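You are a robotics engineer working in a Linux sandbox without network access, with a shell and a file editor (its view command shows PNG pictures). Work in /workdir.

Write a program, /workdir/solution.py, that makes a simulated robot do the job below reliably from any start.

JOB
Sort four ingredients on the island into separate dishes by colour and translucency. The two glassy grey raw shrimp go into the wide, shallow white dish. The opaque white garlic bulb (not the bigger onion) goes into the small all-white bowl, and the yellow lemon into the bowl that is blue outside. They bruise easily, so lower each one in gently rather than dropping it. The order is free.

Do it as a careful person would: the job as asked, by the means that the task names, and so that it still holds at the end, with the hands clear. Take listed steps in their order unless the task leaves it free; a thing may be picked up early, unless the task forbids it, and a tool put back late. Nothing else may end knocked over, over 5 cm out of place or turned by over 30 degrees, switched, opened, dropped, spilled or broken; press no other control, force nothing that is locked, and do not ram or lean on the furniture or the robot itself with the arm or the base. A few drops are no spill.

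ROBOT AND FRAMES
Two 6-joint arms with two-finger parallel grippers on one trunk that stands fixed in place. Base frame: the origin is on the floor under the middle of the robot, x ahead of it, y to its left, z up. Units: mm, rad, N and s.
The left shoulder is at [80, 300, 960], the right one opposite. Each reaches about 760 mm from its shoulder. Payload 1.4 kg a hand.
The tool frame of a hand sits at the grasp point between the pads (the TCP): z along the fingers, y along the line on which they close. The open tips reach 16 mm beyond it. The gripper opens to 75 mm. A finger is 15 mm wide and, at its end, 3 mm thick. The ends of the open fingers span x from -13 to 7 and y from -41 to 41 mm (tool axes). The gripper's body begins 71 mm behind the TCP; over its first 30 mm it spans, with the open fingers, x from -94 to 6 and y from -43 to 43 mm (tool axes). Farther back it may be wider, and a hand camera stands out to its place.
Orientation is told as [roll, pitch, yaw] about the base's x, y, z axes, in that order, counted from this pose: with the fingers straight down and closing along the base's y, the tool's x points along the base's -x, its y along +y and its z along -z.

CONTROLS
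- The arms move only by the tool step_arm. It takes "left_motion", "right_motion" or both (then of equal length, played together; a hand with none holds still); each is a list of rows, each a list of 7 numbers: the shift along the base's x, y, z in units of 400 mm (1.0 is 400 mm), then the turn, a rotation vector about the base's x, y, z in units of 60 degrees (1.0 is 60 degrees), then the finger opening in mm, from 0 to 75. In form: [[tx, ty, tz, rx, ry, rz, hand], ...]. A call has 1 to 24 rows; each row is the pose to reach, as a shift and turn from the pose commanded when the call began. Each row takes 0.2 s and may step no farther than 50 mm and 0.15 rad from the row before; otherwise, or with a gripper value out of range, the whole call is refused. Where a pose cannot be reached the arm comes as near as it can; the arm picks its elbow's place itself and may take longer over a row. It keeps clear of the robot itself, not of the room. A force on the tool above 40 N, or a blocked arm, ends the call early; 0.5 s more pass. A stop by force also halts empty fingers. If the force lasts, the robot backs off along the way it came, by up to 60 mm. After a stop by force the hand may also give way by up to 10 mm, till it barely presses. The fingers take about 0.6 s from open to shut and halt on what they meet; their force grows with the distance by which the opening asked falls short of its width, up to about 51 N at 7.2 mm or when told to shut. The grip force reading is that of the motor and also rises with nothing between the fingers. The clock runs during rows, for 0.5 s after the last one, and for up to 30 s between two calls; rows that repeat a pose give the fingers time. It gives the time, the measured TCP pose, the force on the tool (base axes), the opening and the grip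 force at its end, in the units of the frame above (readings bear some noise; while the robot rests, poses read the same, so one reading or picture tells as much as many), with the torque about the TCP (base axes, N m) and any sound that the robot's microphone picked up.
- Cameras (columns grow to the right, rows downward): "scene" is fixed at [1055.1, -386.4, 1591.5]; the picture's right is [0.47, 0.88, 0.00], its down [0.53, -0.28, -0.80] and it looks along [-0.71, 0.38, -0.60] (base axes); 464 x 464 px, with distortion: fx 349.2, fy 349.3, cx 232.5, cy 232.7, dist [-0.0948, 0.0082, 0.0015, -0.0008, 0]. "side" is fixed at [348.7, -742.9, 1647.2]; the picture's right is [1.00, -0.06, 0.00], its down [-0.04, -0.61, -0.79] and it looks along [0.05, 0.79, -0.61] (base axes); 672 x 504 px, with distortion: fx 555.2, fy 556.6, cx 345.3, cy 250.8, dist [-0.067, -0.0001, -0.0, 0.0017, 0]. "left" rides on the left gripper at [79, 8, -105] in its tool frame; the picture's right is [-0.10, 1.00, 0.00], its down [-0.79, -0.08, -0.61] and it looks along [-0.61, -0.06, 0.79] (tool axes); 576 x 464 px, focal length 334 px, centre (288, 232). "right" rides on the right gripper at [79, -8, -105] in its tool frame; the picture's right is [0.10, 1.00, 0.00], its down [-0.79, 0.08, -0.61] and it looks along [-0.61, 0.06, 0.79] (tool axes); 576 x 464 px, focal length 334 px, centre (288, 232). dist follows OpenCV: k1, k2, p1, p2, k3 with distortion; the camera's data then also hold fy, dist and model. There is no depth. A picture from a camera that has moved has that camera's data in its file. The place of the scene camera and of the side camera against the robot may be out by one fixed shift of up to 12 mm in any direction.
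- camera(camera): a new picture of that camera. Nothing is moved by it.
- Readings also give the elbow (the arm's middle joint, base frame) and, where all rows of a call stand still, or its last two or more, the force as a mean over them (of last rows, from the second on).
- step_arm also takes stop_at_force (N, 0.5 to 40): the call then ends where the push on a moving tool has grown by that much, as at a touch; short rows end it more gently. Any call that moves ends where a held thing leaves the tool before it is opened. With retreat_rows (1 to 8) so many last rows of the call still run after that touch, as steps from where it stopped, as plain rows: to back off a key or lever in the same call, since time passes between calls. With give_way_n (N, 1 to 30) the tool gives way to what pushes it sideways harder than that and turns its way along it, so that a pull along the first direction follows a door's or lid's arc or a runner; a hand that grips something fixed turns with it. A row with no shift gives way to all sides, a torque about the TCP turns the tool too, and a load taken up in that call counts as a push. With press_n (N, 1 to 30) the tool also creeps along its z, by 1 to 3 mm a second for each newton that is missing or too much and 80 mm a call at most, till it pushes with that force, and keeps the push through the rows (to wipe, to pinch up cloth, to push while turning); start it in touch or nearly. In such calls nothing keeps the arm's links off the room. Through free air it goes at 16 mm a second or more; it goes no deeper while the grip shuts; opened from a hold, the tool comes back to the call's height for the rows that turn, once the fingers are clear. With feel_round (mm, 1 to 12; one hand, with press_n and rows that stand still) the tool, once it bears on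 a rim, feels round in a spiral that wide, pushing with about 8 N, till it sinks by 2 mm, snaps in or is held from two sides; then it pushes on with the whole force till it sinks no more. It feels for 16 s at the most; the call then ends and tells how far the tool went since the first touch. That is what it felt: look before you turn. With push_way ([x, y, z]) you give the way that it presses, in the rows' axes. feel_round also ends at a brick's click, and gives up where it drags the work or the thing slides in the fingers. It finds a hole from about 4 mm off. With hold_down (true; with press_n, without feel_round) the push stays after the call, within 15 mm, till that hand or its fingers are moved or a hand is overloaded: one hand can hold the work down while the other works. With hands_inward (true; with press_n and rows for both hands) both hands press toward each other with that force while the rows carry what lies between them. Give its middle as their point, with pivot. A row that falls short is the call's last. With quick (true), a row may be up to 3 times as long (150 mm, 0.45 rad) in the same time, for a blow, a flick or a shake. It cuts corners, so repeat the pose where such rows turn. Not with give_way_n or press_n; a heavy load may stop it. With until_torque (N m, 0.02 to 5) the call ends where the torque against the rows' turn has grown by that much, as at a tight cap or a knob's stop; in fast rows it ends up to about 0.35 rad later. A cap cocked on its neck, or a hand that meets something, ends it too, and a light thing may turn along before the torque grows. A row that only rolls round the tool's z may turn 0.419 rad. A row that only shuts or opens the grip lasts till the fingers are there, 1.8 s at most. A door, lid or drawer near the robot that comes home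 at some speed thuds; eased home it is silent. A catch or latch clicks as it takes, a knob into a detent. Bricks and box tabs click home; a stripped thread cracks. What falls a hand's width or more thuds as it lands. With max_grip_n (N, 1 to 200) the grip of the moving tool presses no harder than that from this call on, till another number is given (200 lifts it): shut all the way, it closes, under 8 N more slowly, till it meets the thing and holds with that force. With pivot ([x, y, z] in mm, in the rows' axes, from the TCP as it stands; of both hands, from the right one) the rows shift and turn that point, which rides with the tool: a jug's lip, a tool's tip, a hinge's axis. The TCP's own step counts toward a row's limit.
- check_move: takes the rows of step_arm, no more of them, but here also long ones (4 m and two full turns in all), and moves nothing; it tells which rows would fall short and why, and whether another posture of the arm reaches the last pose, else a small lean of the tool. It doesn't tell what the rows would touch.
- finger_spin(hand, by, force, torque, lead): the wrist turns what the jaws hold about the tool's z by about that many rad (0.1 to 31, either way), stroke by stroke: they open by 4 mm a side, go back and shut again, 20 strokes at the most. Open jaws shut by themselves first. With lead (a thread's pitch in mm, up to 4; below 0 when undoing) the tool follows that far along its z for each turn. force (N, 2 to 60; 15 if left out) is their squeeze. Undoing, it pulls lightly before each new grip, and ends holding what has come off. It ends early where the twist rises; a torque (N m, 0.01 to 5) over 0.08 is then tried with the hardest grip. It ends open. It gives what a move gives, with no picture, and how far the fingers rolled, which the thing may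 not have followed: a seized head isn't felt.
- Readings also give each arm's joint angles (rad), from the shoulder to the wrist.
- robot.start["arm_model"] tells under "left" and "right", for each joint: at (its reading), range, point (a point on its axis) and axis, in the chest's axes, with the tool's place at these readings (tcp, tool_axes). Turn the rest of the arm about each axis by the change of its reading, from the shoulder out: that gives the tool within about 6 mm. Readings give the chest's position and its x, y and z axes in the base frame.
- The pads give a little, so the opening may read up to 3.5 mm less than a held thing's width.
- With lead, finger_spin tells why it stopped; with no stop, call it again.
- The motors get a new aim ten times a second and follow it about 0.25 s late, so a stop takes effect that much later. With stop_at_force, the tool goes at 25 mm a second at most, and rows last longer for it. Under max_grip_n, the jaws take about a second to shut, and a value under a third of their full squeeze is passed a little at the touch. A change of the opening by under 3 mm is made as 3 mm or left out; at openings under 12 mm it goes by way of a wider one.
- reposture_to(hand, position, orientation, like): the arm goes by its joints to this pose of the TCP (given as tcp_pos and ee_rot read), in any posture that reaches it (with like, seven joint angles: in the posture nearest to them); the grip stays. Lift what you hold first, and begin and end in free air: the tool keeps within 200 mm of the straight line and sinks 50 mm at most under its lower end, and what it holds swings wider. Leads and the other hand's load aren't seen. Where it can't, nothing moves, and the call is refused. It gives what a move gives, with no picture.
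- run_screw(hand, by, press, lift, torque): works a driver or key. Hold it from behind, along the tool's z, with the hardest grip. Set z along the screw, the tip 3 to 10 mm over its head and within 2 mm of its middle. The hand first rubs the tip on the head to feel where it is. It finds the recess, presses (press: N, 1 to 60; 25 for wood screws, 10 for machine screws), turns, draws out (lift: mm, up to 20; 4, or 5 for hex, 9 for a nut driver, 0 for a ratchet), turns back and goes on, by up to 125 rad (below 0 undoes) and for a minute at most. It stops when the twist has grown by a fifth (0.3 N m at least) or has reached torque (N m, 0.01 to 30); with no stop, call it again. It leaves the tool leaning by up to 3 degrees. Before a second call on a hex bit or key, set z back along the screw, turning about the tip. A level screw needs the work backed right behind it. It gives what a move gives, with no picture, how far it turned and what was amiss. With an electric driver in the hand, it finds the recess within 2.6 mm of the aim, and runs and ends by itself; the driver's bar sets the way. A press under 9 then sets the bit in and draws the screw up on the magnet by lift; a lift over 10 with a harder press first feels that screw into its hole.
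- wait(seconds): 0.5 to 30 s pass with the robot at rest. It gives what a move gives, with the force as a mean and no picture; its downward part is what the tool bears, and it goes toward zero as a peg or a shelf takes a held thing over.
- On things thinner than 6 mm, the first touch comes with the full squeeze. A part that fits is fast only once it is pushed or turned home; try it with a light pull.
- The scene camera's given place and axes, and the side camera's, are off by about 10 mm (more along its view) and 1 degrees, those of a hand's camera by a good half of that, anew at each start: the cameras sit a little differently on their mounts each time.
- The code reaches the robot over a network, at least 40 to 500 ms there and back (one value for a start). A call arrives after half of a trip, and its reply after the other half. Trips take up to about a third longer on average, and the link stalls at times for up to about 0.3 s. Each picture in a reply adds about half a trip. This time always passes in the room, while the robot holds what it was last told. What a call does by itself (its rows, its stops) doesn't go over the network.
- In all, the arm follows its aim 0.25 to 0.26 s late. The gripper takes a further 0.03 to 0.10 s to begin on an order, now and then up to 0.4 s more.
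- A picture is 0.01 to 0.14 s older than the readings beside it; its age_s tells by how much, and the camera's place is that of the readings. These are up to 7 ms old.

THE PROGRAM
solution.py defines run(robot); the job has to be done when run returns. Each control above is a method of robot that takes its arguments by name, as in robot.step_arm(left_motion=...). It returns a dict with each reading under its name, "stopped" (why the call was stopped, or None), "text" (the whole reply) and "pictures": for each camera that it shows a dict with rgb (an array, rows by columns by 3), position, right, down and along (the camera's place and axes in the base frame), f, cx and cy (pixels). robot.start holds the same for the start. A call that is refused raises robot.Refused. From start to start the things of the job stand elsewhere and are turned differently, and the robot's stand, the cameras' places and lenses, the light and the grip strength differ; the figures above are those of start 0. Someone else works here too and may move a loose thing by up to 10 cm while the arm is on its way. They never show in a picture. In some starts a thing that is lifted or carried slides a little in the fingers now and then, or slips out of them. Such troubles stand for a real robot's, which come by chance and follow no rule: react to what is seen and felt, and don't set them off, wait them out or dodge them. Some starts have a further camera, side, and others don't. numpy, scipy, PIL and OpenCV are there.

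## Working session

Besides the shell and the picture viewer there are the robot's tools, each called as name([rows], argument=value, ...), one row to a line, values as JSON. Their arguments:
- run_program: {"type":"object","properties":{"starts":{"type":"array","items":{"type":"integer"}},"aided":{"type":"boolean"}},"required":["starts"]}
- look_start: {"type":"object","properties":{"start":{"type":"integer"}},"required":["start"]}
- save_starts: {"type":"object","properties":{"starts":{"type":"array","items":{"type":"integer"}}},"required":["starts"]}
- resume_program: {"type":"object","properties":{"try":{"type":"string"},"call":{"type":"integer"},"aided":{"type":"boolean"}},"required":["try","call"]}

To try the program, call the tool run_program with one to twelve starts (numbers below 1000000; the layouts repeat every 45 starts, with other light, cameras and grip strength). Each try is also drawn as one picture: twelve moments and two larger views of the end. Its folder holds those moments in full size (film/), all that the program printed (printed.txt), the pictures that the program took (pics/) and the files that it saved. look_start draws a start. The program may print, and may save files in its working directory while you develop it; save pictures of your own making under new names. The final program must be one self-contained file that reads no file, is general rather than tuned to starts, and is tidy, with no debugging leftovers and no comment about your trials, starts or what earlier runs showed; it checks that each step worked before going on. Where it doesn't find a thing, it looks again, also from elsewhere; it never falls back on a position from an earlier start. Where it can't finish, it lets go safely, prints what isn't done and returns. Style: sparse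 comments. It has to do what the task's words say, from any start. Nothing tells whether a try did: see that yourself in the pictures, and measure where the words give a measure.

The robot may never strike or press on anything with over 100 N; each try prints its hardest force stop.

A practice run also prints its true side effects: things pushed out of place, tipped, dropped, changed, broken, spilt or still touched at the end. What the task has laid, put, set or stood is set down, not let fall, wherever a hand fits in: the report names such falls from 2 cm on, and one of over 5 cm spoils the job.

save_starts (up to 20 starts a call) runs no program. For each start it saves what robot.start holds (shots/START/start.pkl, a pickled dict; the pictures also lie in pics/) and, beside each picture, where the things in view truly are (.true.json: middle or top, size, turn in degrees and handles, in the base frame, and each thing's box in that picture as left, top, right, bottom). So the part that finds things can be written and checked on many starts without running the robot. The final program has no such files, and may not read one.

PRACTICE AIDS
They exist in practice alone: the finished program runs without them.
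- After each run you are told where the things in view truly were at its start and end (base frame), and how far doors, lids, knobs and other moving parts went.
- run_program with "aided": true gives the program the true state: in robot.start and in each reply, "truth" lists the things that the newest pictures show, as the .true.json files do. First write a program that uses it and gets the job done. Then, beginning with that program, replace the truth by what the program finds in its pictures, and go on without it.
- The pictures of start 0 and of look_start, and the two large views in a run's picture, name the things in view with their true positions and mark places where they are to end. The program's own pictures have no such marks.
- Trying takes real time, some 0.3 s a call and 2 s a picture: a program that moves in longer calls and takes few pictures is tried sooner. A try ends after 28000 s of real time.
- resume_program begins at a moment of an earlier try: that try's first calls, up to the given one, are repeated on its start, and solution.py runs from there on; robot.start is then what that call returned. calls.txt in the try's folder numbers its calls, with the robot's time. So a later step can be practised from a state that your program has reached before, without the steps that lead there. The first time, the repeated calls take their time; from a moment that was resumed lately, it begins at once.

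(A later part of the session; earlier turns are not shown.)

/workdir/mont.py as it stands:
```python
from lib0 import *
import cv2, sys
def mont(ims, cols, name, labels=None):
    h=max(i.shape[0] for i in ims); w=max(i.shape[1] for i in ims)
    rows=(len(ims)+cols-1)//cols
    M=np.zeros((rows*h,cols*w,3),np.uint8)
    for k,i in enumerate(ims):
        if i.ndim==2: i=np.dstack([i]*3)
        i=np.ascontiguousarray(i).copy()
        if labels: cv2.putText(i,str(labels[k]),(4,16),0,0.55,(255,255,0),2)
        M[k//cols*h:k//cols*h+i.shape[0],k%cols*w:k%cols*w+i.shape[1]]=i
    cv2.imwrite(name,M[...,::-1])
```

```bash
cd /workdir && cat src/p3_arm.py src/p4_plan.py
```

```text
# ---------------------------------------------------------------- the gripper and what it must keep clear of

# Sections of a finger: z, front x, thickness.
FINGER = np.array([[16, -6, 3], [0, -15, 6.5], [-10, -23, 10], [-46, -52, 24], [-48, -75, 24], [-60, -75, 24]], float)


def finger_corners(gap, side, sections=FINGER):
    return np.array([[[x, side * (gap / 2 + y), z] for x, y in ((front, 0), (front, thick), (7, thick), (7, 0))]
                     for z, front, thick in sections])


def box_corners(low, high):
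    return np.array([[[low[0], low[1], z], [low[0], high[1], z], [high[0], high[1], z], [high[0], low[1], z]]
                     for z in (low[2], high[2])], float)


def edge_points(corners, apart):
    """Points along the edges of a solid that is given by its four-cornered sections."""
    starts = np.vstack([corners.reshape(-1, 3), corners[:-1].reshape(-1, 3)])
    ends = np.vstack([np.roll(corners, 1, axis=1).reshape(-1, 3), corners[1:].reshape(-1, 3)])
    return np.vstack([np.linspace(a, b, int(np.linalg.norm(a - b) / apart) + 1, endpoint=False)
                      for a, b in zip(starts, ends)])


def finger_points(gap):
    return np.vstack([edge_points(finger_corners(gap, side), 9.0) for side in (1, -1)])


# The rails, the body, the wrist, the camera's stalk and the camera.
HOUSING = np.vstack([edge_points(box_corners(low, high), 14.0) for low, high in (
    ((-75, -50, -75), (7, 50, -60)), ((-94, -43, -101), (6, 43, -71)), ((-110, -30, -190), (-12, 30, -101)),
    ((6, -18, -135), (70, 18, -105)), ((70, -24, -132), (102, 24, -96)))])


def mask_gripper(view, pos, rot):
    parts = [finger_corners(view.gap, side, FINGER[:4]) for side in (1, -1)]
    parts.append(box_corners((-75, -62, -80), (7, 62, -47)))
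    hidden = np.any([fill_hull(view, pos + part.reshape(-1, 3) @ rot.T) for part in parts], axis=0)
    bottom = np.arange(len(hidden))[:, None] > 0.72 * len(hidden)
    view.free = ~grow(hidden | np.maximum.accumulate(hidden & bottom, axis=0), 4)


def wall_distances(wall, size=260):
    """Signed distance from a dish, by radius and height in mm."""
    solid = np.zeros((size, size), np.uint8)
    outline = np.vstack([wall, wall[-1] + (4, 1), (wall[-1, 0] + 4, 0), (0, 0)])
    cv2.fillPoly(solid, [np.int32(np.rint(outline[:, ::-1]))], 1)
    outside, inside = (cv2.distanceTransform(m, cv2.DIST_L2, cv2.DIST_MASK_PRECISE) for m in (1 - solid, solid))
    return outside - inside


WALL_DISTANCES = {kind: wall_distances(wall) for kind, wall in WALLS.items()}


def clearance(points, obstacles):
    """The least distance from each set of points to the dishes and things."""
    least = np.full(points.shape[:-2], 200.0)
    for obstacle in obstacles:
        if isinstance(obstacle, Vessel):
            table = WALL_DISTANCES[obstacle.kind]
            cells = (np.linalg.norm(points[..., :2] - obstacle.xy, axis=-1), points[..., 2] - COUNTER)
            distance = table[tuple(np.clip(cell + 0.5, 0, len(table) - 1).astype(int) for cell in cells)]
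        elif obstacle.kind == "jar lid":
            offset = points - obstacle.pos
            distance = np.maximum(np.linalg.norm(offset[..., :2], axis=-1) - 25, offset[..., 2] - 12)
        else:
            shape = SHAPES[obstacle.kind]
            radii = np.max(np.abs(shape.middles) + shape.radii, axis=0) + 3
            distance = (np.linalg.norm((points - obstacle.pos) @ obstacle.rot / radii, axis=-1) - 1) * radii.min()
        least = np.minimum(least, distance.min(axis=-1))
    return least


def placed_at(pos, rot, points):
    return pos[..., None, :] + points @ inverse(rot)


def headroom(points):
    return points[..., 2].min(axis=-1) - COUNTER


# ---------------------------------------------------------------- the arms

class Setback(Exception):
    """A step did not work and has to be tried anew."""


class Arm:
    """One arm. Poses are the true ones, as far as the atlas has calibrated them."""

    def __init__(self, start, hand, atlas):
        self.hand, self.atlas = hand, atlas
        self.chain = Chain(start["arm_model"][hand], np.array(start["chest position"]))
        self.read(start)
        self.sent, self.opening, self.held = self.q, 75.0, None
        tcp, rot, _, _ = self.chain.forward(self.q)
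        camera = camera_of(start["pictures"][hand])
        self.lens = Camera((camera.pos - tcp) @ rot, rot.T @ camera.rot, camera.focal, camera.centre)
        self.tip_shift = np.zeros(3)

    def read(self, reply):
        rot = Rotation.from_euler("xyz", reply[self.hand + "_ee_rot"]).as_matrix() @ DOWN
        q = np.array(reply[self.hand + "_joint angles"])[JOINTS]
        self.q = self.chain.polish(q, np.array(reply[self.hand + "_tcp_pos"]), rot)
        self.gap = reply[self.hand + "_finger_gap"]

    def view(self, picture):
        camera = camera_of(picture)
        rot = camera.rot @ self.lens.rot.T
        self.q = self.chain.polish(self.q, camera.pos - rot @ self.lens.pos, rot)
        return View(np.asarray(picture["rgb"]), self)

    def calibrate_tips(self, views):
        """Finds where the fingertips are against the camera, whose mount differs."""
        pixels = fingertip_pixels(views, self.lens.project(TIPS))
        if pixels is not None:
            fit = least_squares(lambda shift: (self.lens.project(TIPS + shift) - pixels).ravel(), np.zeros(3))
            if np.linalg.norm(fit.x) < 25 and np.abs(fit.fun).max() < 3:
                self.tip_shift = fit.x
                return
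        self.tip_shift = -self.atlas.errors(self.hand)[MOUNT_SHIFT]

    def forward(self, q):
        errors = self.atlas.errors(self.hand)
        tcp, rot, points, axes = self.chain.bent(q, errors)
        mount = turn(errors[MOUNT_TURN])
        offset = self.lens.pos + errors[MOUNT_SHIFT] + mount @ (self.tip_shift - self.lens.pos)
        return tcp + rot @ offset, rot @ mount, points, axes

    @property
    def pose(self):
        return self.forward(self.q)[:2]

    def pose_in(self, view):
        rot = view.camera.rot @ self.lens.rot.T
        return view.camera.pos + rot @ (self.tip_shift - self.lens.pos), rot

    def bearing(self, pos):
        offset = pos[..., :2] - self.chain.points[0, :2]
        return np.arctan2(offset[..., 1], offset[..., 0])

    def distance(self, pos):
        return np.linalg.norm(pos[:2] - self.chain.points[1, :2])

    def solve(self, pos, rot, spare=0.06):
        """Joint angles for the poses, and which of them are within reach."""
        low, high = self.chain.low + spare, self.chain.high - spare
        q = np.tile([0.0, 0.7, 1.5, 0.6, np.pi / 2, 0.0], (len(pos), 1))
        q[:, 0] = -self.bearing(pos)
        q[:, 5] = np.clip(wrapped(np.arctan2(-rot[:, 0, 1], rot[:, 1, 1]) + q[:, 0]), low[5], high[5])
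        busy = np.arange(len(pos))
        for _ in range(25):
            step, error = newton_step(self.forward(q[busy]), pos[busy], rot[busy])
            q[busy] = np.clip(q[busy] + step, low, high)
            busy = busy[error > 0.3]
            if len(busy) == 0:
                break
        return q, ~np.isin(np.arange(len(pos)), busy)

    def leanings(self, pos, rot):
        outward = np.r_[heading(self.bearing(pos) - np.pi / 2), 0]
        return turn(np.radians(np.arange(0, 62, 3))[:, None] * outward) @ rot

    def first_reached(self, pos, rots):
        q, reached = self.solve(np.broadcast_to(pos, (len(rots), 3)), rots)
        return q[np.argmax(reached)] if reached.any() else None

    def reach(self, pos, rot):
        """Joint angles for the pose, the fingers leaning outward as little as it takes; None if there are none."""
        return self.first_reached(pos, self.leanings(pos, rot))

    def aim(self, point, height, rot):
        """Like reach, for a pose at that height whose picture shows the point well clear of the fingers."""
        rots = self.leanings(point, rot)
        sight, lens = rots @ (-np.sin(0.3), 0, np.cos(0.3)), rots @ self.lens.pos
        distance = (height + lens[:, 2] - point[2]) / np.maximum(-sight[:, 2], 0.2)
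        return self.first_reached(at_height((point - sight * distance[:, None] - lens)[:, :2], height), rots)

    def path(self, start, goal, step):
        """Postures between two, no farther apart than the step at the tool."""
        for count in range(1, 400):
            postures = np.linspace(start, goal, count + 1)
            tcp, rot, _, _ = self.chain.forward(postures)
            if (np.linalg.norm(np.diff(tcp, axis=0), axis=1).max() <= step
                    and np.linalg.norm(turn_vector(rot[1:] @ inverse(rot[:-1])), axis=1).max() <= 0.12):
                break
        return postures[1:]

    def hull(self, q, gap):
        """Points of the hand and of the underside of the arm."""
        tcp, rot, joints, _ = self.forward(q)
        links = np.moveaxis(np.linspace(joints[..., 2, :], joints[..., 3, :], 10), 0, -2) - 40 * UP
        return np.concatenate([placed_at(tcp, rot, np.vstack([finger_points(gap), HOUSING])), links], axis=-2)

    def rows(self, postures):
        tcp, rot, _, _ = self.chain.forward(np.vstack([self.sent, postures]))
        return np.hstack([(tcp[1:] - tcp[0]) / 400, turn_vector(rot[1:] @ rot[0].T) / np.radians(60),
                          np.full((len(postures), 1), self.opening)]).tolist()
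# ---------------------------------------------------------------- planning

@dataclass
class Recipe:
    """Where a kind of ingredient goes and how it is gripped."""
    count: int
    vessel: str
    opening: float
    force: float
    widths: tuple
    standoff: float


RECIPES = {
    "shrimp": Recipe(2, "dish", 48.0, 4.0, (5.0, 42.0), 32.0),
    "garlic": Recipe(1, "white bowl", 75.0, 12.0, (36.0, 66.0), 52.0),
    "lemon": Recipe(1, "blue bowl", 75.0, 14.0, (48.0, 69.0), 55.0),
}


@dataclass
class Target:
    """A pose of the hand, the joint angles for it, and those for a short way before it."""
    pos: np.ndarray
    rot: np.ndarray
    q: np.ndarray
    before: np.ndarray
    spot: np.ndarray
    cost: float


def grip_spots(thing):
    """Spots where the pads may take the thing, the hand's yaw for each, and its cost."""
    if thing.kind == "shrimp":
        index, half, skew = combinations(np.arange(1, 6), (0, np.pi), (-0.2, 0, 0.2))
        spine = SHAPES["shrimp"].middles @ thing.rot.T
        along = spine[index + 1] - spine[index - 1]
        yaws = np.arctan2(along[:, 1], along[:, 0]) + half + skew
        return thing.pos + spine[index], yaws, 2.0 * np.abs(index - 3) + 15 * np.abs(skew)
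    if thing.kind == "lemon":
        half, skew = combinations((0, np.pi), (-0.2, -0.1, 0, 0.1, 0.2))
        return np.tile(thing.pos, (len(half), 1)), thing.yaw + half + skew, 150 * skew ** 2
    return np.tile(thing.pos, (24, 1)), np.arange(24) * np.pi / 12, np.zeros(24)


def way_out(rot):
    """Up and back from a grip, along the faces of the pads."""
    way = UP - rot[..., 2] - rot[..., 1] * rot[..., 2:, 1]
    return way / np.linalg.norm(way, axis=-1, keepdims=True)


def plan_grip(arm, thing, vessel, obstacles, earlier=None):
    recipe, flat = RECIPES[thing.kind], thing.kind == "shrimp"
    spots, yaws, costs = grip_spots(thing)
    index, pitch, tilt = combinations(np.arange(len(yaws)), np.radians(np.arange(-20, 51, 10)),
                                      np.radians([-18, -9, 0, 9, 18]) * (0.67 if flat else 1))
    swivel = np.abs(wrapped(yaws[index] - arm.bearing(thing.pos)))
    best_pitch = 0.2 if flat else 0.4
    cost = costs[index] + 4 * swivel + 10 * np.abs(pitch - best_pitch) + (35 if flat else 14) * np.abs(tilt)
    rot = attitude(yaws[index], pitch, tilt)
    # For a far bowl the fingers lie nearly level, so the thing has to hang from their tips to get down into it.
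    stretch = 0.0 if flat else np.interp(arm.distance(vessel.xy), (620, 700), (0, 1))
    pad = (0, 0, 10) if flat else (-3 + 4 * stretch, 0, 6 * stretch)
    pos = spots[index] - rot @ pad + at_height(heading(yaws[index]), 0.0) * 9 * stretch * (thing.kind == "lemon")
    bottom = thing.pos[2] - SHAPES[thing.kind].rise
    rise = bottom + (1.5 if flat else 4) - placed_at(pos, rot, finger_points(recipe.opening))[..., 2].min(axis=1)
    pos[:, 2] += rise if flat else np.maximum(rise, 0)
    cost += 0 if flat else np.maximum(rise, 0)
    if earlier is not None:
        cost += 8 * np.linalg.norm(turn_vector(rot @ earlier.rot.T), axis=1)

    kept = np.flatnonzero(swivel < 2.2)
    kept = kept[np.argsort(cost[kept])]
    best = None
    for batch in np.array_split(kept, len(kept) // 80 + 1):
        if best is not None and best.cost < cost[batch[0]]:
            break
        q, reached = arm.solve(pos[batch], rot[batch])
        before, also = arm.solve(pos[batch] + recipe.standoff * way_out(rot[batch]), rot[batch])
        hull = arm.hull(np.linspace(q, before, 3), recipe.opening)
        room = np.minimum(clearance(hull, obstacles).min(axis=0), 4 * headroom(hull[0, :, -len(HOUSING) - 10:]) / 5)
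        total = np.where(reached & also & (room > 1), cost[batch] + 1.2 * np.maximum(16 - room, 0), np.inf)
        i = np.argmin(total)
        if total[i] < (np.inf if best is None else best.cost):
            best = Target(pos[batch[i]], rot[batch[i]], q[i], before[i], spots[index[batch[i]]], total[i])
    return best


def release_spots(arm, vessel):
    """Where in the dish the thing may be set down, and what each place costs."""
    if vessel.kind == "dish":
        offsets = np.stack(combinations(np.arange(-60, 61, 20), np.arange(-60, 61, 20)), axis=1)
        offsets = offsets[np.linalg.norm(offsets, axis=1) < 65]
        return vessel.xy + offsets, 0.08 * np.linalg.norm(offsets - (-10, 35 * HANDS[arm.hand]), axis=1)
    short = np.arange(-16, 33, 4.0)
    return vessel.xy - short[:, None] * heading(arm.bearing(vessel.xy)), 0.1 * np.abs(short)


def plan_release(arm, held, opening, vessel, obstacles, grip_pitch):
    """The lowest pose over the dish's floor at which the fingers can open."""
    spots, costs = release_spots(arm, vessel)
    swivels, pitches = np.radians([-30, -15, 0, 15, 30]), np.radians(np.arange(0, 76, 8 if vessel.kind == "dish" else 3))
    index, swivel, pitch = combinations(np.arange(len(spots)), swivels, pitches)
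    rot = attitude(arm.bearing(vessel.xy) + swivel, pitch)
    pos = at_height(spots[index], COUNTER) - rot @ held.pos
    skin = placed_at(pos, rot, held.skin())
    pos[:, 2] += np.max(vessel.floor(skin) - skin[..., 2], axis=1) + 2
    reached = arm.solve(pos, rot, 0.03)[1]
    height = (pos + rot @ held.pos)[:, 2]
    cost = costs[index] + height - height.min() + 4 * np.abs(swivel) + 5 * np.abs(pitch - grip_pitch)
    kept, extra = combinations(np.flatnonzero(reached), (0, 2, 4, 7, 10, 14, 19, 25, 32))
    pos, rot, cost = pos[kept] + extra[:, None] * UP, rot[kept], cost[kept] + extra

    neighbours = [other for other in obstacles if other is not vessel]
    order = np.argsort(cost)
    best = None
    for batch in np.array_split(order, len(order) // 150 + 1) if len(order) else ():
        if best is not None and best.cost < cost[batch[0]]:
            break
        q, reached = arm.solve(pos[batch], rot[batch], 0.03)
        hull = arm.hull(q, opening)
        above_tips = hull[:, np.r_[finger_points(opening)[:, 2] < 0, np.ones(len(HOUSING) + 10, bool)]]
        room = np.min([clearance(above_tips, obstacles), clearance(hull, obstacles) + 4, headroom(above_tips) - 4,
                       clearance(placed_at(pos[batch], rot[batch], held.skin()), neighbours) - 4], axis=0)
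        total = np.where(reached & (room > 2.5), cost[batch] + 2.0 * np.maximum(6 - room, 0), np.inf)
        for i in np.argsort(total)[:3]:
            if total[i] >= (np.inf if best is None else best.cost):
                break
            at, axes = pos[batch[i]], rot[batch[i]]
            lift = vessel.top + 20 - placed_at(at, axes, held.skin())[:, 2].min()
            before = arm.reach(at + max(lift, 20) * UP - np.r_[6 * heading(arm.bearing(at)), 0], axes)
            if before is not None:
                best = Target(at, axes, q[i], before, at + axes @ held.pos, total[i])
    return best


def plan_route(arm, goal, obstacles):
    """Postures by way of which the hand and its load get to the goal, no higher than need be."""
    def room(postures):
        points = arm.hull(postures, arm.gap)
        if arm.held is not None:
            points = np.concatenate([points, placed_at(*arm.forward(postures)[:2], arm.held.skin())], axis=1)
        return np.minimum(clearance(points, obstacles), headroom(points))

    ends = np.array([arm.q, goal])
    needed = min(16, room(ends).min() - 1)
    tcps, rots = arm.forward(ends)[:2]
    tried = []
    for height in (0, 990, 1015, 1040, 1070, 1100):
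        stops = [arm.reach(at_height(tcp[:2], height), rot) for tcp, rot in zip(tcps, rots) if tcp[2] < height - 5]
        stops = [stop for stop in stops if stop is not None] + [goal]
        least = room(np.vstack([arm.path(a, b, 12.0) for a, b in zip([arm.q] + stops, stops)])).min()
        if least >= needed:
            return stops
        tried.append((least, stops))
    return max(tried, key=lambda option: option[0])[1]
```

```bash
cd /workdir && cat src/p2_find.py
```

```text
# ---------------------------------------------------------------- dishes

# Inner wall of each kind of dish, from the middle to the rim: radius, height over the counter.
WALLS = {
    "dish": np.array([[0, 6], [92, 6], [100, 14], [107, 42]], float),
    "bowl": np.array([[0, 8], [28, 8], [42, 15], [56, 29], [66, 47], [72, 67]], float),
}


@dataclass
class Vessel:
    kind: str
    xy: np.ndarray
    score: float = 0.0

    @property
    def radius(self):
        return WALLS[self.kind][-1, 0] + 1.5

    @property
    def top(self):
        return COUNTER + WALLS[self.kind][-1, 1]

    def ring(self, radius, z, count=36):
        return at_height(self.xy + radius * heading(np.arange(count) * 2 * np.pi / count), z)

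    def holds(self, xy):
        return np.linalg.norm(xy[:2] - self.xy) < self.radius - 8

    def floor(self, xy):
        return COUNTER + np.interp(np.linalg.norm(xy[..., :2] - self.xy, axis=-1), *WALLS[self.kind].T)


def fill_hull(view, points):
    mask = np.zeros(view.rgb.shape[:2], np.uint8)
    points = points[(points - view.camera.pos) @ view.camera.rot[:, 2] > 10]
    if len(points) > 2:
        cv2.fillConvexPoly(mask, cv2.convexHull(np.int32(np.rint(view.camera.project(points)))), 1)
    return mask > 0


def rim_votes(views, kind, box, least_seen, step=2.0):
    """For each place of a dish's middle, the share of its rim that shows as an edge."""
    radius, z = WALLS[kind][-1] + (1.5, COUNTER)
    reach = int(radius / step) + 4
    low = np.floor(box[0] / step) * step - reach * step
    size = np.ceil((box[1] - low) / step).astype(int) + reach
    total = np.zeros((*size, 3), np.float32)
    for view in views:
        plan = view.plan(z, step, 5.0, np.array([low, low + (size - 2) * step]))
        logs = plan.draw(blur(view.logs(), 0.7))
        valid = ~grow(~plan.valid | (plan.draw(view.free) < 0.5), 2)
        gx, gy = (cv2.Sobel(logs, cv2.CV_32F, *order, scale=1 / 8) for order in ((0, 1), (1, 0)))
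        power = np.mean(gx * gx + gy * gy, axis=2) + 0.015 ** 2
        edges = np.dstack([np.mean(gx * gx - gy * gy, axis=2), np.mean(2 * gx * gy, axis=2), power])
        i, j = np.rint((plan.origin - low) / step).astype(int)
        part = total[i:i + len(valid), j:j + valid.shape[1]]
        part += (edges * (valid / power)[..., None])[:len(part), :part.shape[1]]
    total /= np.maximum(total[..., 2:], 1)
    dx, dy = np.mgrid[-reach:reach + 1, -reach:reach + 1] * step
    ring = np.exp(-0.5 * ((np.hypot(dx, dy) - radius) / 1.6) ** 2)
    angle = 2 * np.arctan2(dy, dx)
    cos, sin, seen = (cv2.filter2D(total[..., k], -1, np.float32(ring * weight / ring.sum()),
                                   borderType=cv2.BORDER_CONSTANT)
                      for k, weight in enumerate((np.cos(angle), np.sin(angle), 1)))
    inner = (slice(reach, -reach),) * 2
    return ((cos + sin) / np.maximum(seen, least_seen))[inner], low + reach * step


def peaks(field, count, least, apart):
    """Cells of the highest local maxima, with their values."""
    top = cv2.dilate(field, np.ones((2 * apart + 1,) * 2, np.uint8))
    cells = np.argwhere((field >= top) & (field > least))
    return sorted(((cell, float(field[tuple(cell)])) for cell in cells), key=lambda peak: -peak[1])[:count]


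def rim_edges(view, vessel):
    """For each point of the rim, how clearly an edge runs along it; NaN where it is out of sight."""
    ring = vessel.ring(vessel.radius, vessel.top, 72)
    pixels = view.camera.project(ring)
    sight = view.camera.pos - at_height(vessel.xy, vessel.top)
    shown = in_picture(view, ring) & (sight[2] > 0.26 * np.linalg.norm(sight))
    along = (np.roll(pixels, -1, axis=0) - np.roll(pixels, 1, axis=0))[shown]
    along /= np.linalg.norm(along, axis=1, keepdims=True) + 1e-6
    across = along[:, ::-1] * (1, -1)
    u, v = np.int32(np.rint(pixels[shown] + across * np.array([-1.5, 0, 1.5])[:, None, None])).T
    slopes = view.slopes[v, u].astype(float)
    true, false = (np.mean(np.einsum("pkcd,pd->pkc", slopes, way) ** 2, axis=(1, 2)) for way in (across, along))
    edges = np.full(len(ring), np.nan)
    edges[shown] = (true - 3 * false) / (true + 3 * false + 0.008 ** 2)
    return edges


def rim_score(views, vessel, least_seen):
    edges = np.array([rim_edges(view, vessel) for view in views])
    counts = np.sum(~np.isnan(edges), axis=0)
    total = np.sum(np.nansum(edges, axis=0) / np.maximum(counts, 1))
    return float(total / max(np.count_nonzero(counts), least_seen * len(counts)))


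def find_rims(views, kind, box=AREA, least_seen=0.8):
    votes, origin = rim_votes(views, kind, box, least_seen)
    rims = []
    for cell, vote in peaks(votes, 5, 0.2, 20):
        near = np.argwhere(votes > 0.8 * vote)
        near = near[np.abs(near - cell).max(axis=1) <= 2]
        rim = Vessel(kind, origin + 2.0 * np.average(near, axis=0, weights=votes[tuple(near.T)] - 0.8 * vote))
        rim.score = rim_score(views, rim, least_seen)
        rims.append(rim)
    return sorted((rim for rim in rims if rim.score > 0.5), key=lambda rim: -rim.score)


def in_picture(view, points):
    """Which of the points are in the picture and not behind the gripper."""
    pixels = np.rint(view.camera.project(points)).astype(int)
    size = np.array(view.free.shape[::-1])
    u, v = np.clip(pixels, 0, size - 1).T
    ahead = (points - view.camera.pos) @ view.camera.rot[:, 2] > 30
    return ahead & np.all((pixels > 3) & (pixels < size - 4), axis=1) & view.free[v, u]


def sample(view, points):
    u, v = np.rint(view.camera.project(points[in_picture(view, points)])).astype(int).T
    return np.log(view.rgb[v, u] + 5.0) - view.white


def vessel_colours(views, vessel):
    """How blue the outer wall is, and how light the inside."""
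    radius, rise = WALLS[vessel.kind][-2]
    wall, inside = [np.empty((0, 3))], [np.empty((0, 3))]
    for view in views:
        ring = vessel.ring(radius + 3, COUNTER + rise, 72)
        out = at_height(ring[:, :2] - vessel.xy, -0.35 * radius)
        sight = view.camera.pos - ring
        facing = np.sum(out * sight, axis=1) / np.linalg.norm(sight, axis=1) / radius
        wall.append(sample(view, ring[facing > 0.15]))
        inside.append(sample(view, vessel.ring(0.7 * vessel.radius, vessel.top)))
    wall, inside = np.vstack(wall), np.vstack(inside)
    if len(wall) < 8 or len(inside) < 8:
        return None
    return np.median(wall[:, 2] - wall[:, 0]), np.median(inside.min(axis=1))


def find_vessels(views):
    found = {}
    rims = find_rims(views, "dish") + find_rims(views, "bowl")
    for rim in sorted(rims, key=lambda rim: -rim.score):
        colours = vessel_colours(views, rim)
        if colours is None or colours[1] < -0.15:
            continue
        if any(np.linalg.norm(rim.xy - other.xy) < rim.radius + other.radius - 15 for other in found.values()):
            continue
        found.setdefault("dish" if rim.kind == "dish" else "blue bowl" if colours[0] > 0.4 else "white bowl", rim)
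    return found


# ---------------------------------------------------------------- ingredients

@dataclass
class Shape:
    """Ellipsoids about the middle of a thing that lies on a level top, and the colour that tells it."""
    middles: np.ndarray
    radii: np.ndarray
    rise: float
    cue: str
    contrast: tuple
    blob: float
    yaws: tuple = (0.0,)
    sides: tuple = (1,)
    heart: tuple = (0.0, 0.0, 0.0)


def egg(*radii):
    return np.zeros((1, 3)), np.array([radii])


# Along a shrimp from head to tail: x, y, radius.
SPINE = np.array([[17.5, -8, 6], [15.5, -2, 7], [11, 3.5, 7], [4.5, 7, 6.6], [-2.5, 8.2, 5.9],
                  [-9, 6.8, 5], [-14.5, 3.2, 4], [-18.5, -1.5, 3.1], [-21, -6.5, 2.5]])
SHAPES = {
    "shrimp": Shape(at_height(SPINE[:, :2], 0.0), SPINE[:, 2:] * [1.1, 1.1, 0.92], 6.5, "pink", (0.028, 0.16), 6.0,
                    tuple(np.arange(12) * np.pi / 6), (1, -1), (6.0, 3.0, 0.0)),
    "garlic": Shape(*egg(27.0, 27.0, 21.5), 21.0, "pink", (0.02, 0.16), 15.0),
    "lemon": Shape(*egg(38.5, 29.0, 28.5), 28.5, "yellow", (0.6, 1.2), 15.0, tuple(np.arange(4) * np.pi / 4)),
    "jar lid": Shape(*egg(21.0, 21.0, 13.0), 94.0, "yellow", (0.5, 1.2), 11.0),
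}


@dataclass
class Thing:
    kind: str
    pos: np.ndarray
    rot: np.ndarray
    score: float = 0.0

    @property
    def yaw(self):
        return np.arctan2(self.rot[1, 0], self.rot[0, 0])

    def outside(self, origin, rays):
        """By how many mm each ray passes the thing."""
        shape = SHAPES[self.kind]
        start = ((origin - self.pos) @ self.rot - shape.middles) / shape.radii
        rays = rays @ self.rot
        along = rays @ (start / shape.radii).T
        miss = np.sum(start ** 2, axis=1) - along ** 2 / (rays ** 2 @ shape.radii.T ** -2.0)
        return np.min((np.sqrt(np.maximum(miss, 0)) - 1) * shape.radii[:, 1], axis=1)

    def skin(self):
        shape = SHAPES[self.kind]
        ball = ball_points(14 if self.kind == "shrimp" else 120)
        return self.pos + (shape.middles[:, None] + shape.radii[:, None] * ball).reshape(-1, 3) @ self.rot.T


def ball_points(count):
    z = np.linspace(-1, 1, count)
    return at_height(heading(2.39996 * np.arange(count)) * np.sqrt(1 - z ** 2)[:, None], z)


def read_colours(view):
    """Stores the counter's colour, and maps of pinkness and yellowness with where they can be trusted."""
    logs = blur(view.logs(), 0.8)
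    view.slopes = np.stack([cv2.Sobel(logs, cv2.CV_32F, *order, scale=1 / 8) for order in ((1, 0), (0, 1))],
                           axis=-1).astype(np.float16)
    pale = view.free & (np.ptp(logs, axis=2) < 0.35) & (logs.min(axis=2) > np.log(70))
    view.white = np.median(logs[pale], axis=0) if pale.any() else np.full(3, 5.0)
    red, green, blue = np.moveaxis(logs - view.white, 2, 0)
    pink = red - green - 0.35 * (green - blue)
    vivid = np.ptp(logs - view.white, axis=2) > 0.4
    yellow = np.clip((green - blue - 0.45) / 0.4, 0, 1) * np.clip((0.42 - red + green) / 0.1, 0, 1) \
        * np.clip((red - green + 0.1) / 0.1, 0, 1) * (green > -1.1)
    view.cues = {"pink": (np.clip(pink, -0.06, 0.14), view.free & ~grow(vivid | (green < -1.0), 2)),
                 "yellow": (yellow, view.free)}


def support(xy, vessels):
    return next((float(v.floor(xy)) for v in vessels if v.holds(xy)), COUNTER)


def unhidden(view, xy, vessels):
    """Pixels in which no wall of a dish stands before a thing at that place."""
    clear = np.ones(view.rgb.shape[:2], bool)
    for vessel in vessels:
        rim = vessel.ring(vessel.radius + 2, vessel.top)
        if vessel.holds(xy):
            clear &= fill_hull(view, vessel.ring(vessel.radius - 3, vessel.top))
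        elif (vessel.xy - xy) @ (view.camera.pos[:2] - xy) > 0:
            walls = [vessel.ring(r + 5, COUNTER + rise - 3) for r, rise in WALLS[vessel.kind][1:]]
            clear &= ~fill_hull(view, np.vstack([rim, *walls]))
    return clear


class Window:
    """The pixels round one place in one view, against which a thing's outline is tried."""

    def __init__(self, view, kind, pos, vessels):
        shape = SHAPES[kind]
        cue, usable = view.cues[shape.cue]
        self.origin = view.camera.pos
        distance = np.linalg.norm(pos - self.origin)
        self.pixel = distance / view.camera.focal
        reach = np.max(np.linalg.norm(shape.middles, axis=1) + shape.radii[:, 0]) + 16
        stride = max(1, int(round(reach / self.pixel / 26)))
        span = np.arange(-int(1.5 * reach / self.pixel), 1.5 * reach / self.pixel, stride).astype(int)
        pixels = np.stack(np.meshgrid(span, span), -1).reshape(-1, 2) + np.int32(view.camera.project(pos))
        rays = view.camera.rays(pixels)
        rays /= np.linalg.norm(rays, axis=1, keepdims=True)
        near = np.linalg.norm(np.cross(rays, pos - self.origin), axis=1) < reach
        pixels, self.all_rays = pixels[near], rays[near]
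        u, v = np.clip(pixels, 0, np.array(cue.shape[::-1]) - 1).T
        self.used = (u == pixels[:, 0]) & (v == pixels[:, 1]) & (usable & unhidden(view, pos[:2], vessels))[v, u]
        self.rays, self.values = self.all_rays[self.used], cue[v, u][self.used].astype(float)

    def regress(self, thing):
        """Misfit of each pixel, the outline's correlation with the picture, and its contrast."""
        inside = 0.5 - 0.5 * np.tanh(thing.outside(self.origin, self.rays) / (0.8 + self.pixel))
        inside, values = inside - inside.mean(), self.values - self.values.mean()
        contrast = max(inside @ values, 0) / (inside @ inside + 1e-6)
        misfit = (values - contrast * inside) / (np.linalg.norm(values) + 1e-6)
        return misfit, np.sqrt(max(0, 1 - misfit @ misfit)) if contrast > 0 else 0.0, contrast

    def shown(self, thing):
        """The share of the thing that can be seen, and the share of its surroundings."""
        inside = thing.outside(self.origin, self.all_rays) < 0
        return min(self.used[inside].sum() / max(inside.sum(), 1), 1.5 * self.used[~inside].mean())


def refine(windows, start):
    """Slides and turns the thing on its support till its outline suits the pictures best."""
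    def placed(x):
        return Thing(start.kind, start.pos + (x[0], x[1], 0), turn(UP * x[2] / 20) @ start.rot)

    def misfit(x):
        thing = placed(x)
        return np.concatenate([0.002 * x] + [window.regress(thing)[0] for window in windows])

    best = least_squares(misfit, np.zeros(3), method="lm", x_scale=5.0, ftol=1e-3, max_nfev=60)
    thing = placed(best.x)
    thing.score = -best.cost
    return thing


def fit_thing(views, kind, xy, vessels):
    shape = SHAPES[kind]
    pos = np.r_[xy, support(xy, vessels) + shape.rise]
    windows = [window for window in (Window(view, kind, pos, vessels) for view in views) if window.used.mean() > 0.3]
    rots = [turn(UP * yaw) * (1, side, side) for yaw in shape.yaws for side in shape.sides]
    tries = [Thing(kind, pos - rot @ shape.heart, rot) for rot in rots]
    for thing in tries:
        thing.score = sum(window.regress(thing)[1] for window in windows)
    tries = [t for t in sorted(tries, key=lambda t: -t.score) if t.score > 0.3 * len(windows)]
    return max((refine(windows, t) for t in tries[:1 + len(rots) // 12]), key=lambda t: t.score, default=None)


def likeness(view, thing, vessels):
    """How well the picture shows the thing there, from 0 to 1; None if the place is out of sight."""
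    local = (thing.pos - view.camera.pos) @ view.camera.rot
    if local[2] < 50 or np.abs(local[:2]).max() > local[2] or np.linalg.norm(local) > 620:
        return None
    window = Window(view, thing.kind, thing.pos, vessels)
    if window.shown(thing) < 0.55:
        return None
    _, correlation, contrast = window.regress(thing)
    low, high = SHAPES[thing.kind].contrast
    return correlation * min(1, contrast / low) * (contrast < high)


def spots(view, kind, vessels, box):
    """Places where the thing's colour stands out at about its size."""
    shape = SHAPES[kind]
    cue, usable = view.cues[shape.cue]
    plan = view.plan(COUNTER + shape.rise + 2, 2.5, 4.0, box)
    weight = np.float32(plan.valid & (plan.draw(usable) > 0.9))
    values = plan.draw(cue) * weight
    sigma = shape.blob / plan.step
    near, wide = blur(weight, sigma), blur(weight, 3 * sigma)
    response = (blur(values, sigma) / (near + 1e-3) - blur(values, 3 * sigma) / (wide + 1e-3)) * (near > 0.6)
    return [plan.place(cell) for cell, _ in peaks(np.float32(response), 5, 0.3 * shape.contrast[0], 6)]


def find_things(views, kind, vessels, box=AREA):
    """Things of that kind on which the views agree, the surest first."""
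    fits = []
    for view in views:
        for xy in spots(view, kind, vessels, box):
            thing = fit_thing([view], kind, xy, vessels)
            if thing is not None:
                thing.score = likeness(view, thing, vessels) or 0.0
                fits.append(thing)
    distinct = []
    for thing in sorted(fits, key=lambda t: -t.score):
        if thing.score > 0.55 and all(np.linalg.norm(thing.pos - t.pos) > 20 for t in distinct):
            distinct.append(thing)
    for thing in distinct:
        scores = sorted((s for s in (likeness(view, thing, vessels) for view in views) if s is not None), reverse=True)
        scores = scores[:max(2, (2 * len(scores) + 2) // 3)]
        thing.score = float(np.mean(scores)) - 0.15 * (len(scores) < min(2, len(views)))
    return sorted(distinct, key=lambda t: -t.score)
```

```bash
cd /workdir && cat src/p1_geom.py; cat build.sh dev_solution.py pv.py
```

```text
"""Sorts two shrimp, a garlic bulb and a lemon into their dishes.

The hand cameras are located by matching the counter's speckles from picture to
picture, which also calibrates the arms. Each ingredient is then found, gripped,
lowered into its dish and checked there.
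"""
from dataclasses import dataclass

import cv2
import numpy as np
from scipy.optimize import least_squares
from scipy.spatial.transform import Rotation

HANDS = {"left": 1, "right": -1}
COUNTER = 910.0
AREA = np.array([[240.0, -800.0], [960.0, 800.0]])
DOWN = np.diag([-1.0, 1.0, -1.0])
UP = np.array([0.0, 0.0, 1.0])
JOINTS = [0, 1, 3, 4, 5, 6]
TIPS = np.array([[4.0, -39.6, 16.0], [4.0, 39.6, 16.0]])

# An arm's unknowns and their spread: joint zeros, sag, camera shift and turn, shoulder shift.
ZEROS, SAG, MOUNT_SHIFT, MOUNT_TURN, SHOULDER = slice(0, 6), slice(6, 10), slice(10, 13), slice(13, 16), slice(16, 19)
SPREAD = np.r_[np.radians([0.7, 0.7, 0.9, 2.0, 2.0, 2.5]), np.radians([0.7] * 4),
               [7.0] * 3, np.radians([0.7] * 3), [10.0] * 3]
JITTER = np.r_[[0.6] * 3, np.radians([0.15] * 3)]


# ---------------------------------------------------------------- geometry

def turn(vector):
    vector = np.asarray(vector, float)
    return Rotation.from_rotvec(vector.reshape(-1, 3)).as_matrix().reshape(*vector.shape, 3)


def turn_vector(matrix):
    return Rotation.from_matrix(matrix.reshape(-1, 3, 3)).as_rotvec().reshape(matrix.shape[:-1])


def inverse(matrix):
    return np.swapaxes(matrix, -1, -2)


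def apply(matrix, vector):
    return np.einsum("...ij,...j->...i", matrix, vector)


def attitude(yaw, pitch, tilt=0.0):
    """Tool axes: fingers leaning by pitch toward yaw, and sideways by tilt."""
    yaw, pitch, tilt = (np.asarray(angle, float)[..., None] for angle in (yaw, pitch, tilt))
    return turn(yaw * UP) @ turn(tilt * (1, 0, 0)) @ turn(pitch * (0, -1, 0)) @ DOWN


def combinations(*choices):
    return [grid.ravel() for grid in np.meshgrid(*choices, indexing="ij")]


def wrapped(angle):
    return (angle + np.pi) % (2 * np.pi) - np.pi


def heading(angle):
    return np.stack([np.cos(angle), np.sin(angle)], axis=-1)


def at_height(xy, z):
    xy = np.asarray(xy, float)
    return np.concatenate([xy, np.broadcast_to(z, xy.shape[:-1])[..., None]], axis=-1)


def blur(image, sigma):
    return cv2.GaussianBlur(np.asarray(image, np.float32), (0, 0), sigma)


def grow(mask, radius):
    disc = cv2.getStructuringElement(cv2.MORPH_ELLIPSE, (2 * radius + 1,) * 2)
    return cv2.dilate(mask.astype(np.uint8), disc) > 0


def newton_step(posture, pos, rot):
    """A change of the joints toward the pose, and how far off that still is."""
    tcp, tool, points, axes = posture
    weights = np.array([1, 1, 1, 200, 200, 200.0])
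    error = np.concatenate([pos - tcp, turn_vector(rot @ inverse(tool))], axis=-1) * weights
    slopes = np.concatenate([np.cross(axes, tcp[..., None, :] - points), axes], axis=-1) * weights
    step = np.linalg.solve(slopes @ inverse(slopes) + 60 * np.eye(6), slopes @ error[..., None])[..., 0]
    return step / np.maximum(np.abs(step).max(axis=-1, keepdims=True) / 0.4, 1), np.linalg.norm(error, axis=-1)


class Chain:
    """Kinematics of one arm, for any number of postures at once."""

    def __init__(self, model, chest):
        self.rest = np.array(model["at"])[JOINTS]
        self.low, self.high = np.array(model["range"])[JOINTS].T
        self.points = np.array(model["point"])[JOINTS] + chest
        self.axes = np.array(model["axis"])[JOINTS]
        self.axes /= np.linalg.norm(self.axes, axis=1, keepdims=True)
        self.tcp = np.array(model["tcp"]) + chest
        self.tool = Rotation.from_matrix(np.array(model["tool_axes"]).T).as_matrix()
        upper, fore = np.diff(self.points[1:4], axis=0)
        straight = self.rest[2] - np.arctan2(np.cross(upper, fore) @ self.axes[2], upper @ fore)
        self.low[2] = max(self.low[2], straight + 0.2)

    def forward(self, q):
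        """The tool's place and axes, and each joint's point and axis."""
        turns = turn((q - self.rest)[..., None] * self.axes)
        rot, shift = np.broadcast_to(np.eye(3), (*q.shape[:-1], 3, 3)), 0.0
        points, axes = [], []
        for i in range(6):
            points.append(rot @ self.points[i] + shift)
            axes.append(rot @ self.axes[i])
            rot = rot @ turns[..., i, :, :]
            shift = points[i] - rot @ self.points[i]
        return rot @ self.tcp + shift, rot @ self.tool, np.stack(points, -2), np.stack(axes, -2)

    def polish(self, q, pos, rot):
        for _ in range(4):
            q = q + newton_step(self.forward(q), pos, rot)[0]
        return q

    def load(self, q):
        """The hand's weight as each joint feels it."""
        tcp, rot, points, axes = self.forward(q)
        lever = (tcp - 150 * rot[..., 2])[..., None, :] - points
        return np.sum(np.cross(lever, -UP) * axes, axis=-1) / 300

    def bent(self, q, errors):
        """Like forward, for the arm as it truly stands at these readings."""
        tcp, rot, points, axes = self.forward(q + errors[ZEROS] + self.load(q) * np.pad(errors[SAG], 1))
        return tcp + errors[SHOULDER], rot, points + errors[SHOULDER], axes


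class Camera:
    def __init__(self, pos, rot, focal, centre):
        self.pos, self.rot, self.focal, self.centre = pos, rot, focal, centre

    def moved(self, change):
        return Camera(self.pos + change[:3], turn(change[3:]) @ self.rot, self.focal, self.centre)

    def project(self, points):
        local = (points - self.pos) @ self.rot
        return local[..., :2] / np.maximum(local[..., 2:], 1.0) * self.focal + self.centre

    def rays(self, pixels):
        return at_height((pixels - self.centre) / self.focal, 1.0) @ self.rot.T

    def on_plane(self, pixels, z):
        rays = self.rays(np.asarray(pixels, float))
        return self.pos + rays * ((z - self.pos[2]) / np.minimum(rays[..., 2:], -1e-3))


def camera_of(picture):
    axes = Rotation.from_matrix(np.array([picture["right"], picture["down"], picture["along"]]).T).as_matrix()
    return Camera(np.array(picture["position"], float), axes, picture["f"], np.array([picture["cx"], picture["cy"]]))


class Plan:
    """A picture redrawn as a plan of a level plane; rows run along x, columns along y."""

    def __init__(self, camera, shape, z, step, coarsest, box=AREA):
        self.step, self.z = step, z
        self.origin = box[0]
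        self._sample(camera, shape, np.ceil((box[1] - box[0]) / 20).astype(int) + 1, 20.0, coarsest)
        seen = np.argwhere(self.valid) * 20.0 + box[0]
        if len(seen) == 0:
            seen = box[:1]
        low, high = np.maximum(seen.min(0) - 20, box[0]), np.minimum(seen.max(0) + 20, box[1])
        self.origin = np.floor(low / step) * step
        self._sample(camera, shape, np.ceil((high - self.origin) / step).astype(int) + 1, step, coarsest)

    def _sample(self, camera, shape, size, step, coarsest):
        x = (self.origin[0] + step * np.arange(size[0]) - camera.pos[0]).astype(np.float32)[:, None]
        y = (self.origin[1] + step * np.arange(size[1]) - camera.pos[1]).astype(np.float32)[None, :]
        drop = np.float32(self.z - camera.pos[2])
        u, v, depth = (a[0] * x + a[1] * y + a[2] * drop for a in camera.rot.T.astype(np.float32))
        depth = np.maximum(depth, 1)
        self.u = u / depth * np.float32(camera.focal) + np.float32(camera.centre[0])
        self.v = v / depth * np.float32(camera.focal) + np.float32(camera.centre[1])
        self.grain = depth ** 2 / np.float32(camera.focal * max(-drop, 1))
        self.valid = ((self.u > 1) & (self.u < shape[1] - 2) & (self.v > 1) & (self.v < shape[0] - 2)
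                      & (self.grain < coarsest) & (drop < 0))

    def draw(self, image):
        return cv2.remap(np.asarray(image, np.float32), self.u, self.v, cv2.INTER_LINEAR)

    def place(self, cell):
        return self.origin + np.asarray(cell) * self.step

    def cell(self, xy):
        return np.rint((np.asarray(xy) - self.origin) / self.step).astype(int)


# ---------------------------------------------------------------- locating the cameras

class View:
    """One picture of a hand camera."""

    def __init__(self, rgb, arm):
        self.rgb, self.hand, self.chain, self.lens, self.q, self.gap = rgb, arm.hand, arm.chain, arm.lens, arm.q, arm.gap
        tcp, rot, points, axes = arm.chain.forward(arm.q)
        joints = np.vstack([np.cross(axes, tcp + rot @ arm.lens.pos - points).T, axes.T])
        self.basis = SPREAD * np.hstack([joints, (joints * arm.chain.load(arm.q))[:, 1:5], np.kron(np.eye(2), rot),
                                         np.eye(6)[:, :3]])
        self.matched = 0
        self.free = np.ones(self.rgb.shape[:2], bool)

    def locate(self, errors, jitter):
        tcp, rot, _, _ = self.chain.bent(self.q, errors)
        camera = self.lens.moved(np.r_[errors[MOUNT_SHIFT], errors[MOUNT_TURN]])
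        self.camera = Camera(tcp + rot @ camera.pos, rot @ camera.rot, camera.focal, camera.centre).moved(jitter)

    def logs(self):
        return np.log(self.rgb.astype(np.float32) + 5)

    def plan(self, z, step, coarsest=3.0, box=AREA):
        return Plan(self.camera, self.rgb.shape, z, step, coarsest, box)

    def map_speckles(self):
        plan = self.plan(COUNTER, 1.25)
        logs = plan.draw(self.logs())
        warmth, light = logs[..., 0] - logs[..., 2], logs.mean(axis=2)
        detail = np.dstack([blur(warmth, 1.0) - blur(warmth, 5), blur(light, 0.8) - blur(light, 4)])
        busy = blur(np.abs(detail), 2).max(axis=2) > 0.045
        plain = ~grow(busy | ~plan.valid | (light < np.log(60)), 2)
        detail *= plain[..., None]
        strength = np.sqrt(blur(detail ** 2, 8) / (blur(plain, 8)[..., None] + 1e-3)) + 0.002
        self.speckles = (detail / strength).astype(np.float32)
        self.cover = cv2.blur(plain.astype(np.float32), (29, 29))
        self.corner, self.mapped_with = plan.origin, self.camera


def shared_patches(new, old):
    """Cells of the new view's speckle map that the old one covers too, and the offset between both."""
    offset = np.rint((new.corner - old.corner) / 1.25).astype(int)
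    cells = np.argwhere(new.cover[15:-15:16, 15:-15:16] > 0.85) * 16 + 15
    cells = cells[np.all((cells + offset >= 0) & (cells + offset < old.cover.shape), axis=1)]
    return cells[old.cover[tuple((cells + offset).T)] > 0.6], offset


def match_speckles(new, old, search, half=14, most=60):
    """Pixels of the two views that show the same spots of the counter."""
    cells, offset = shared_patches(new, old)
    pad, side = half + search, 2 * search
    field = np.pad(old.speckles, ((pad, pad), (pad, pad), (0, 0)))
    found = []
    for i, j in cells[np.linspace(0, len(cells) - 1, min(most, len(cells))).astype(int)]:
        patch = new.speckles[i - half:i + half + 1, j - half:j + half + 1]
        k, m = offset + (i, j)
        fit = cv2.matchTemplate(field[k:k + 2 * pad + 1, m:m + 2 * pad + 1], patch, cv2.TM_CCORR)
        _, best, _, (b, a) = cv2.minMaxLoc(fit)
        if not (0 < a < side and 0 < b < side) or best <= 0.35 * np.sum(patch ** 2):
            continue
        before, after = np.array([fit[a - 1, b], fit[a, b - 1]]), np.array([fit[a + 1, b], fit[a, b + 1]])
        shift = np.array([a, b]) - search + 0.5 * (before - after) / (before + after - 2 * best - 1e-6)
        fit[max(0, a - 4):a + 5, max(0, b - 4):b + 5] = 0
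        if fit.max() < 0.7 * best:
            found.append(np.r_[i, j, shift])
    found = np.reshape(found, (-1, 4))
    shifts = found[:, 2:]
    allowed = 1.5 + 0.15 * np.linalg.norm(found[:, None, :2] - found[:, :2], axis=2)
    agree = np.linalg.norm(shifts[:, None] - shifts, axis=2) < np.minimum(allowed, 8)
    found = found[agree.sum(axis=1) >= 4]
    here = new.corner + 1.25 * found[:, :2]
    return (new.mapped_with.project(at_height(here, COUNTER)),
            old.mapped_with.project(at_height(here + 1.25 * found[:, 2:], COUNTER)))


def transfer(a, b, pixels_a, pixels_b):
    """Pixel error of carrying counter spots from camera a to b, and its slopes for both."""
    spots = a.on_plane(pixels_a, COUNTER)
    from_a, from_b = spots - a.pos, spots - b.pos
    local = from_b @ b.rot
    slope = (b.rot.T[None, :2] - (local[:, :2] / local[:, 2:])[..., None] * b.rot[:, 2])
    slope *= b.focal / local[:, 2, None, None]
    along = slope - (slope @ (from_a / from_a[:, 2:])[..., None]) * UP
    slopes = np.concatenate([along, np.cross(from_a[:, None], along),
                             -slope, -np.cross(from_b[:, None], slope)], axis=2)
    return b.project(spots) - pixels_b, slopes


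class Atlas:
    """All views, adjusted together with the errors of both arms."""

    def __init__(self):
        self.views, self.links = [], []
        self.unknowns = np.zeros(2 * len(SPREAD))

    def columns(self, hand):
        return np.arange(len(SPREAD)) + len(SPREAD) * list(HANDS).index(hand)

    def errors(self, hand):
        return self.unknowns[self.columns(hand)] * SPREAD

    def add(self, view):
        view.locate(self.errors(view.hand), np.zeros(6))
        self.views.append(view)
        self.unknowns = np.r_[self.unknowns, np.zeros(6)]
        settled = sum(v.hand == view.hand and v.matched > 20 for v in self.views) >= 6
        self.link(len(self.views) - 1, 10 if settled else 30)
        self.adjust()

    def link(self, index, search):
        view = self.views[index]
        view.map_speckles()
        earlier = sorted(range(index), key=lambda k: -len(shared_patches(view, self.views[k])[0]))
        chosen = earlier[:3] + [k for k in earlier[3:] if self.views[k].hand != view.hand][:1]
        for k in chosen:
            pixels = match_speckles(view, self.views[k], search)
            if len(pixels[0]) >= 5:
                self.links.append((index, k, *pixels))
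                view.matched += len(pixels[0])
                self.views[k].matched += len(pixels[0])

    def relink(self):
        """Matches all views anew, now that their places are nearly right."""
        self.links = []
        for view in self.views:
            view.matched = 0
        for index in range(len(self.views)):
            self.link(index, 12)
        self.adjust()

    def adjust(self):
        parts = [(np.r_[self.columns(v.hand), 2 * len(SPREAD) + 6 * i + np.arange(6)],
                  np.hstack([v.basis, np.diag(JITTER)])) for i, v in enumerate(self.views)]
        for tolerance in (8.0, 3.0, 1.2, 1.2):
            normal, pull = np.eye(len(self.unknowns)), self.unknowns.copy()
            for a, b, pixels_a, pixels_b in self.links:
                error, slopes = transfer(self.views[a].camera, self.views[b].camera, pixels_a, pixels_b)
                weight = 2.0 / (1 + np.sum(error ** 2, axis=1) / tolerance ** 2)
                weighted = (slopes * weight[:, None, None]).reshape(-1, 12).T
                block, force = weighted @ slopes.reshape(-1, 12), weighted @ error.ravel()
                ends = ((slice(0, 6), *parts[a]), (slice(6, 12), *parts[b]))
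                for rows, columns, basis in ends:
                    pull[columns] += basis.T @ force[rows]
                    for rows2, columns2, basis2 in ends:
                        normal[np.ix_(columns, columns2)] += basis.T @ block[rows, rows2] @ basis2
            self.unknowns = self.unknowns - np.linalg.solve(normal, pull)
            for view, (columns, _) in zip(self.views, parts):
                view.locate(self.errors(view.hand), self.unknowns[columns[-6:]] * JITTER)


def fingertip_pixels(views, expected):
    """The two open fingertips: the topmost spots that are dark in every picture."""
    greys = np.sort([v.rgb.mean(axis=2) for v in views], axis=0)
    backdrop = greys[-min(3, len(views)):].mean(axis=0).astype(np.float32)
    tips = []
    for u, v in np.rint(expected).astype(int):
        window = cv2.resize(backdrop[v - 55:v + 55, u - 55:u + 55], None, fx=4, fy=4)
        dark = window < (np.percentile(window, 3) + np.median(window[:160])) / 2
        _, labels, stats, _ = cv2.connectedComponentsWithStats(dark.astype(np.uint8))
        if len(stats) < 2:
            return None
        rows, cols = np.nonzero(labels == 1 + np.argmax(stats[1:, cv2.CC_STAT_AREA]))
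        top = rows < rows.min() + 8
        if rows.min() == 0:
            return None
        tips.append(np.array([u, v]) - 55.5 + (np.array([cols[top].mean(), rows[top].mean() - 4]) + 0.5) / 4)
    return np.array(tips)
#!/bin/bash
cd /workdir; python3 - <<'P'
import glob
s='\n\n'.join(open(f).read() for f in sorted(glob.glob('src/p*.py')))
open('main.py','w').write(s+'\n\ndef log(*a):\n    pass\n')
open('final.py','w').write(''.join(l for l in s.splitlines(True) if not l.rstrip().endswith('#DBG')))
P
import sys; sys.path.insert(0,'/workdir')
import main, pickle, traceback, numpy as np, time
np.set_printoptions(suppress=True, linewidth=200)
class Wrap:
    def __init__(s, robot):
        s.r=robot; s.start=robot.start; s.Refused=robot.Refused; s.calls=[]; s.f=open('log.txt','w'); s.truth={}; s.clock=0
    def note(s, name, kw, reply):
        s.clock=reply.get('clock',s.clock)
        s.calls.append((name,kw,dict(reply)))
        if reply.get('stopped') or 'sound' in str(list(reply)): s.log('   TEXT', reply.get('stopped'), [(k,v) for k,v in reply.items() if 'sound' in k or 'hear' in k])
        return reply
    def step_arm(s, **kw): return s.note('step_arm',kw,s.r.step_arm(**kw))
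    def camera(s, **kw): return s.note('camera',kw,s.r.camera(**kw))
    def wait(s, **kw): return s.note('wait',kw,s.r.wait(**kw))
    def log(s,*a):
        print(f'{len(s.calls):3d} {s.clock:5.1f}',*a,file=s.f,flush=True)
        if str(a[0]).startswith(('SETBACK','NOTE')): print(len(s.calls),*a)
def run(robot):
    w=Wrap(robot); main.log=w.log
    try: main.run(w)
    except Exception:
        traceback.print_exc(file=sys.stdout)
    cams=[(v.hand,v.camera,v.matched) for v in w.sorter.atlas.views]
    pickle.dump(dict(start=robot.start,calls=w.calls,cams=cams,unknowns=w.sorter.atlas.unknowns,tips={a.hand:(a.lens,a.tip_shift) for a in w.sorter.arms}),open('log.pkl','wb'))
import sys,pickle,glob
from mont import *
d=sorted(glob.glob('runs/*_start'+sys.argv[1]))[-1] if not sys.argv[1].startswith('runs') else sys.argv[1]
L=pickle.load(open(d+'/log.pkl','rb'))
C=[(i+1,list(r['pictures'].values())[0]['rgb']) for i,(n,k,r) in enumerate(L['calls']) if n=='camera']
if len(sys.argv)>2 and '-' in sys.argv[2]:
    a,b=map(int,sys.argv[2].split('-')); C=[c for c in C if a<=c[0]<=b]
elif len(sys.argv)>2: C=[c for c in C if c[0] in map(int,sys.argv[2].split(','))]
sc=1 if len(C)<=6 else 0.7 if len(C)<=12 else 0.55
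mont([cv2.resize(c[1],None,fx=sc,fy=sc,interpolation=cv2.INTER_AREA) for c in C],3 if len(C)<=6 else 4 if len(C)<=12 else 5,'view/a.png',[c[0] for c in C])
```

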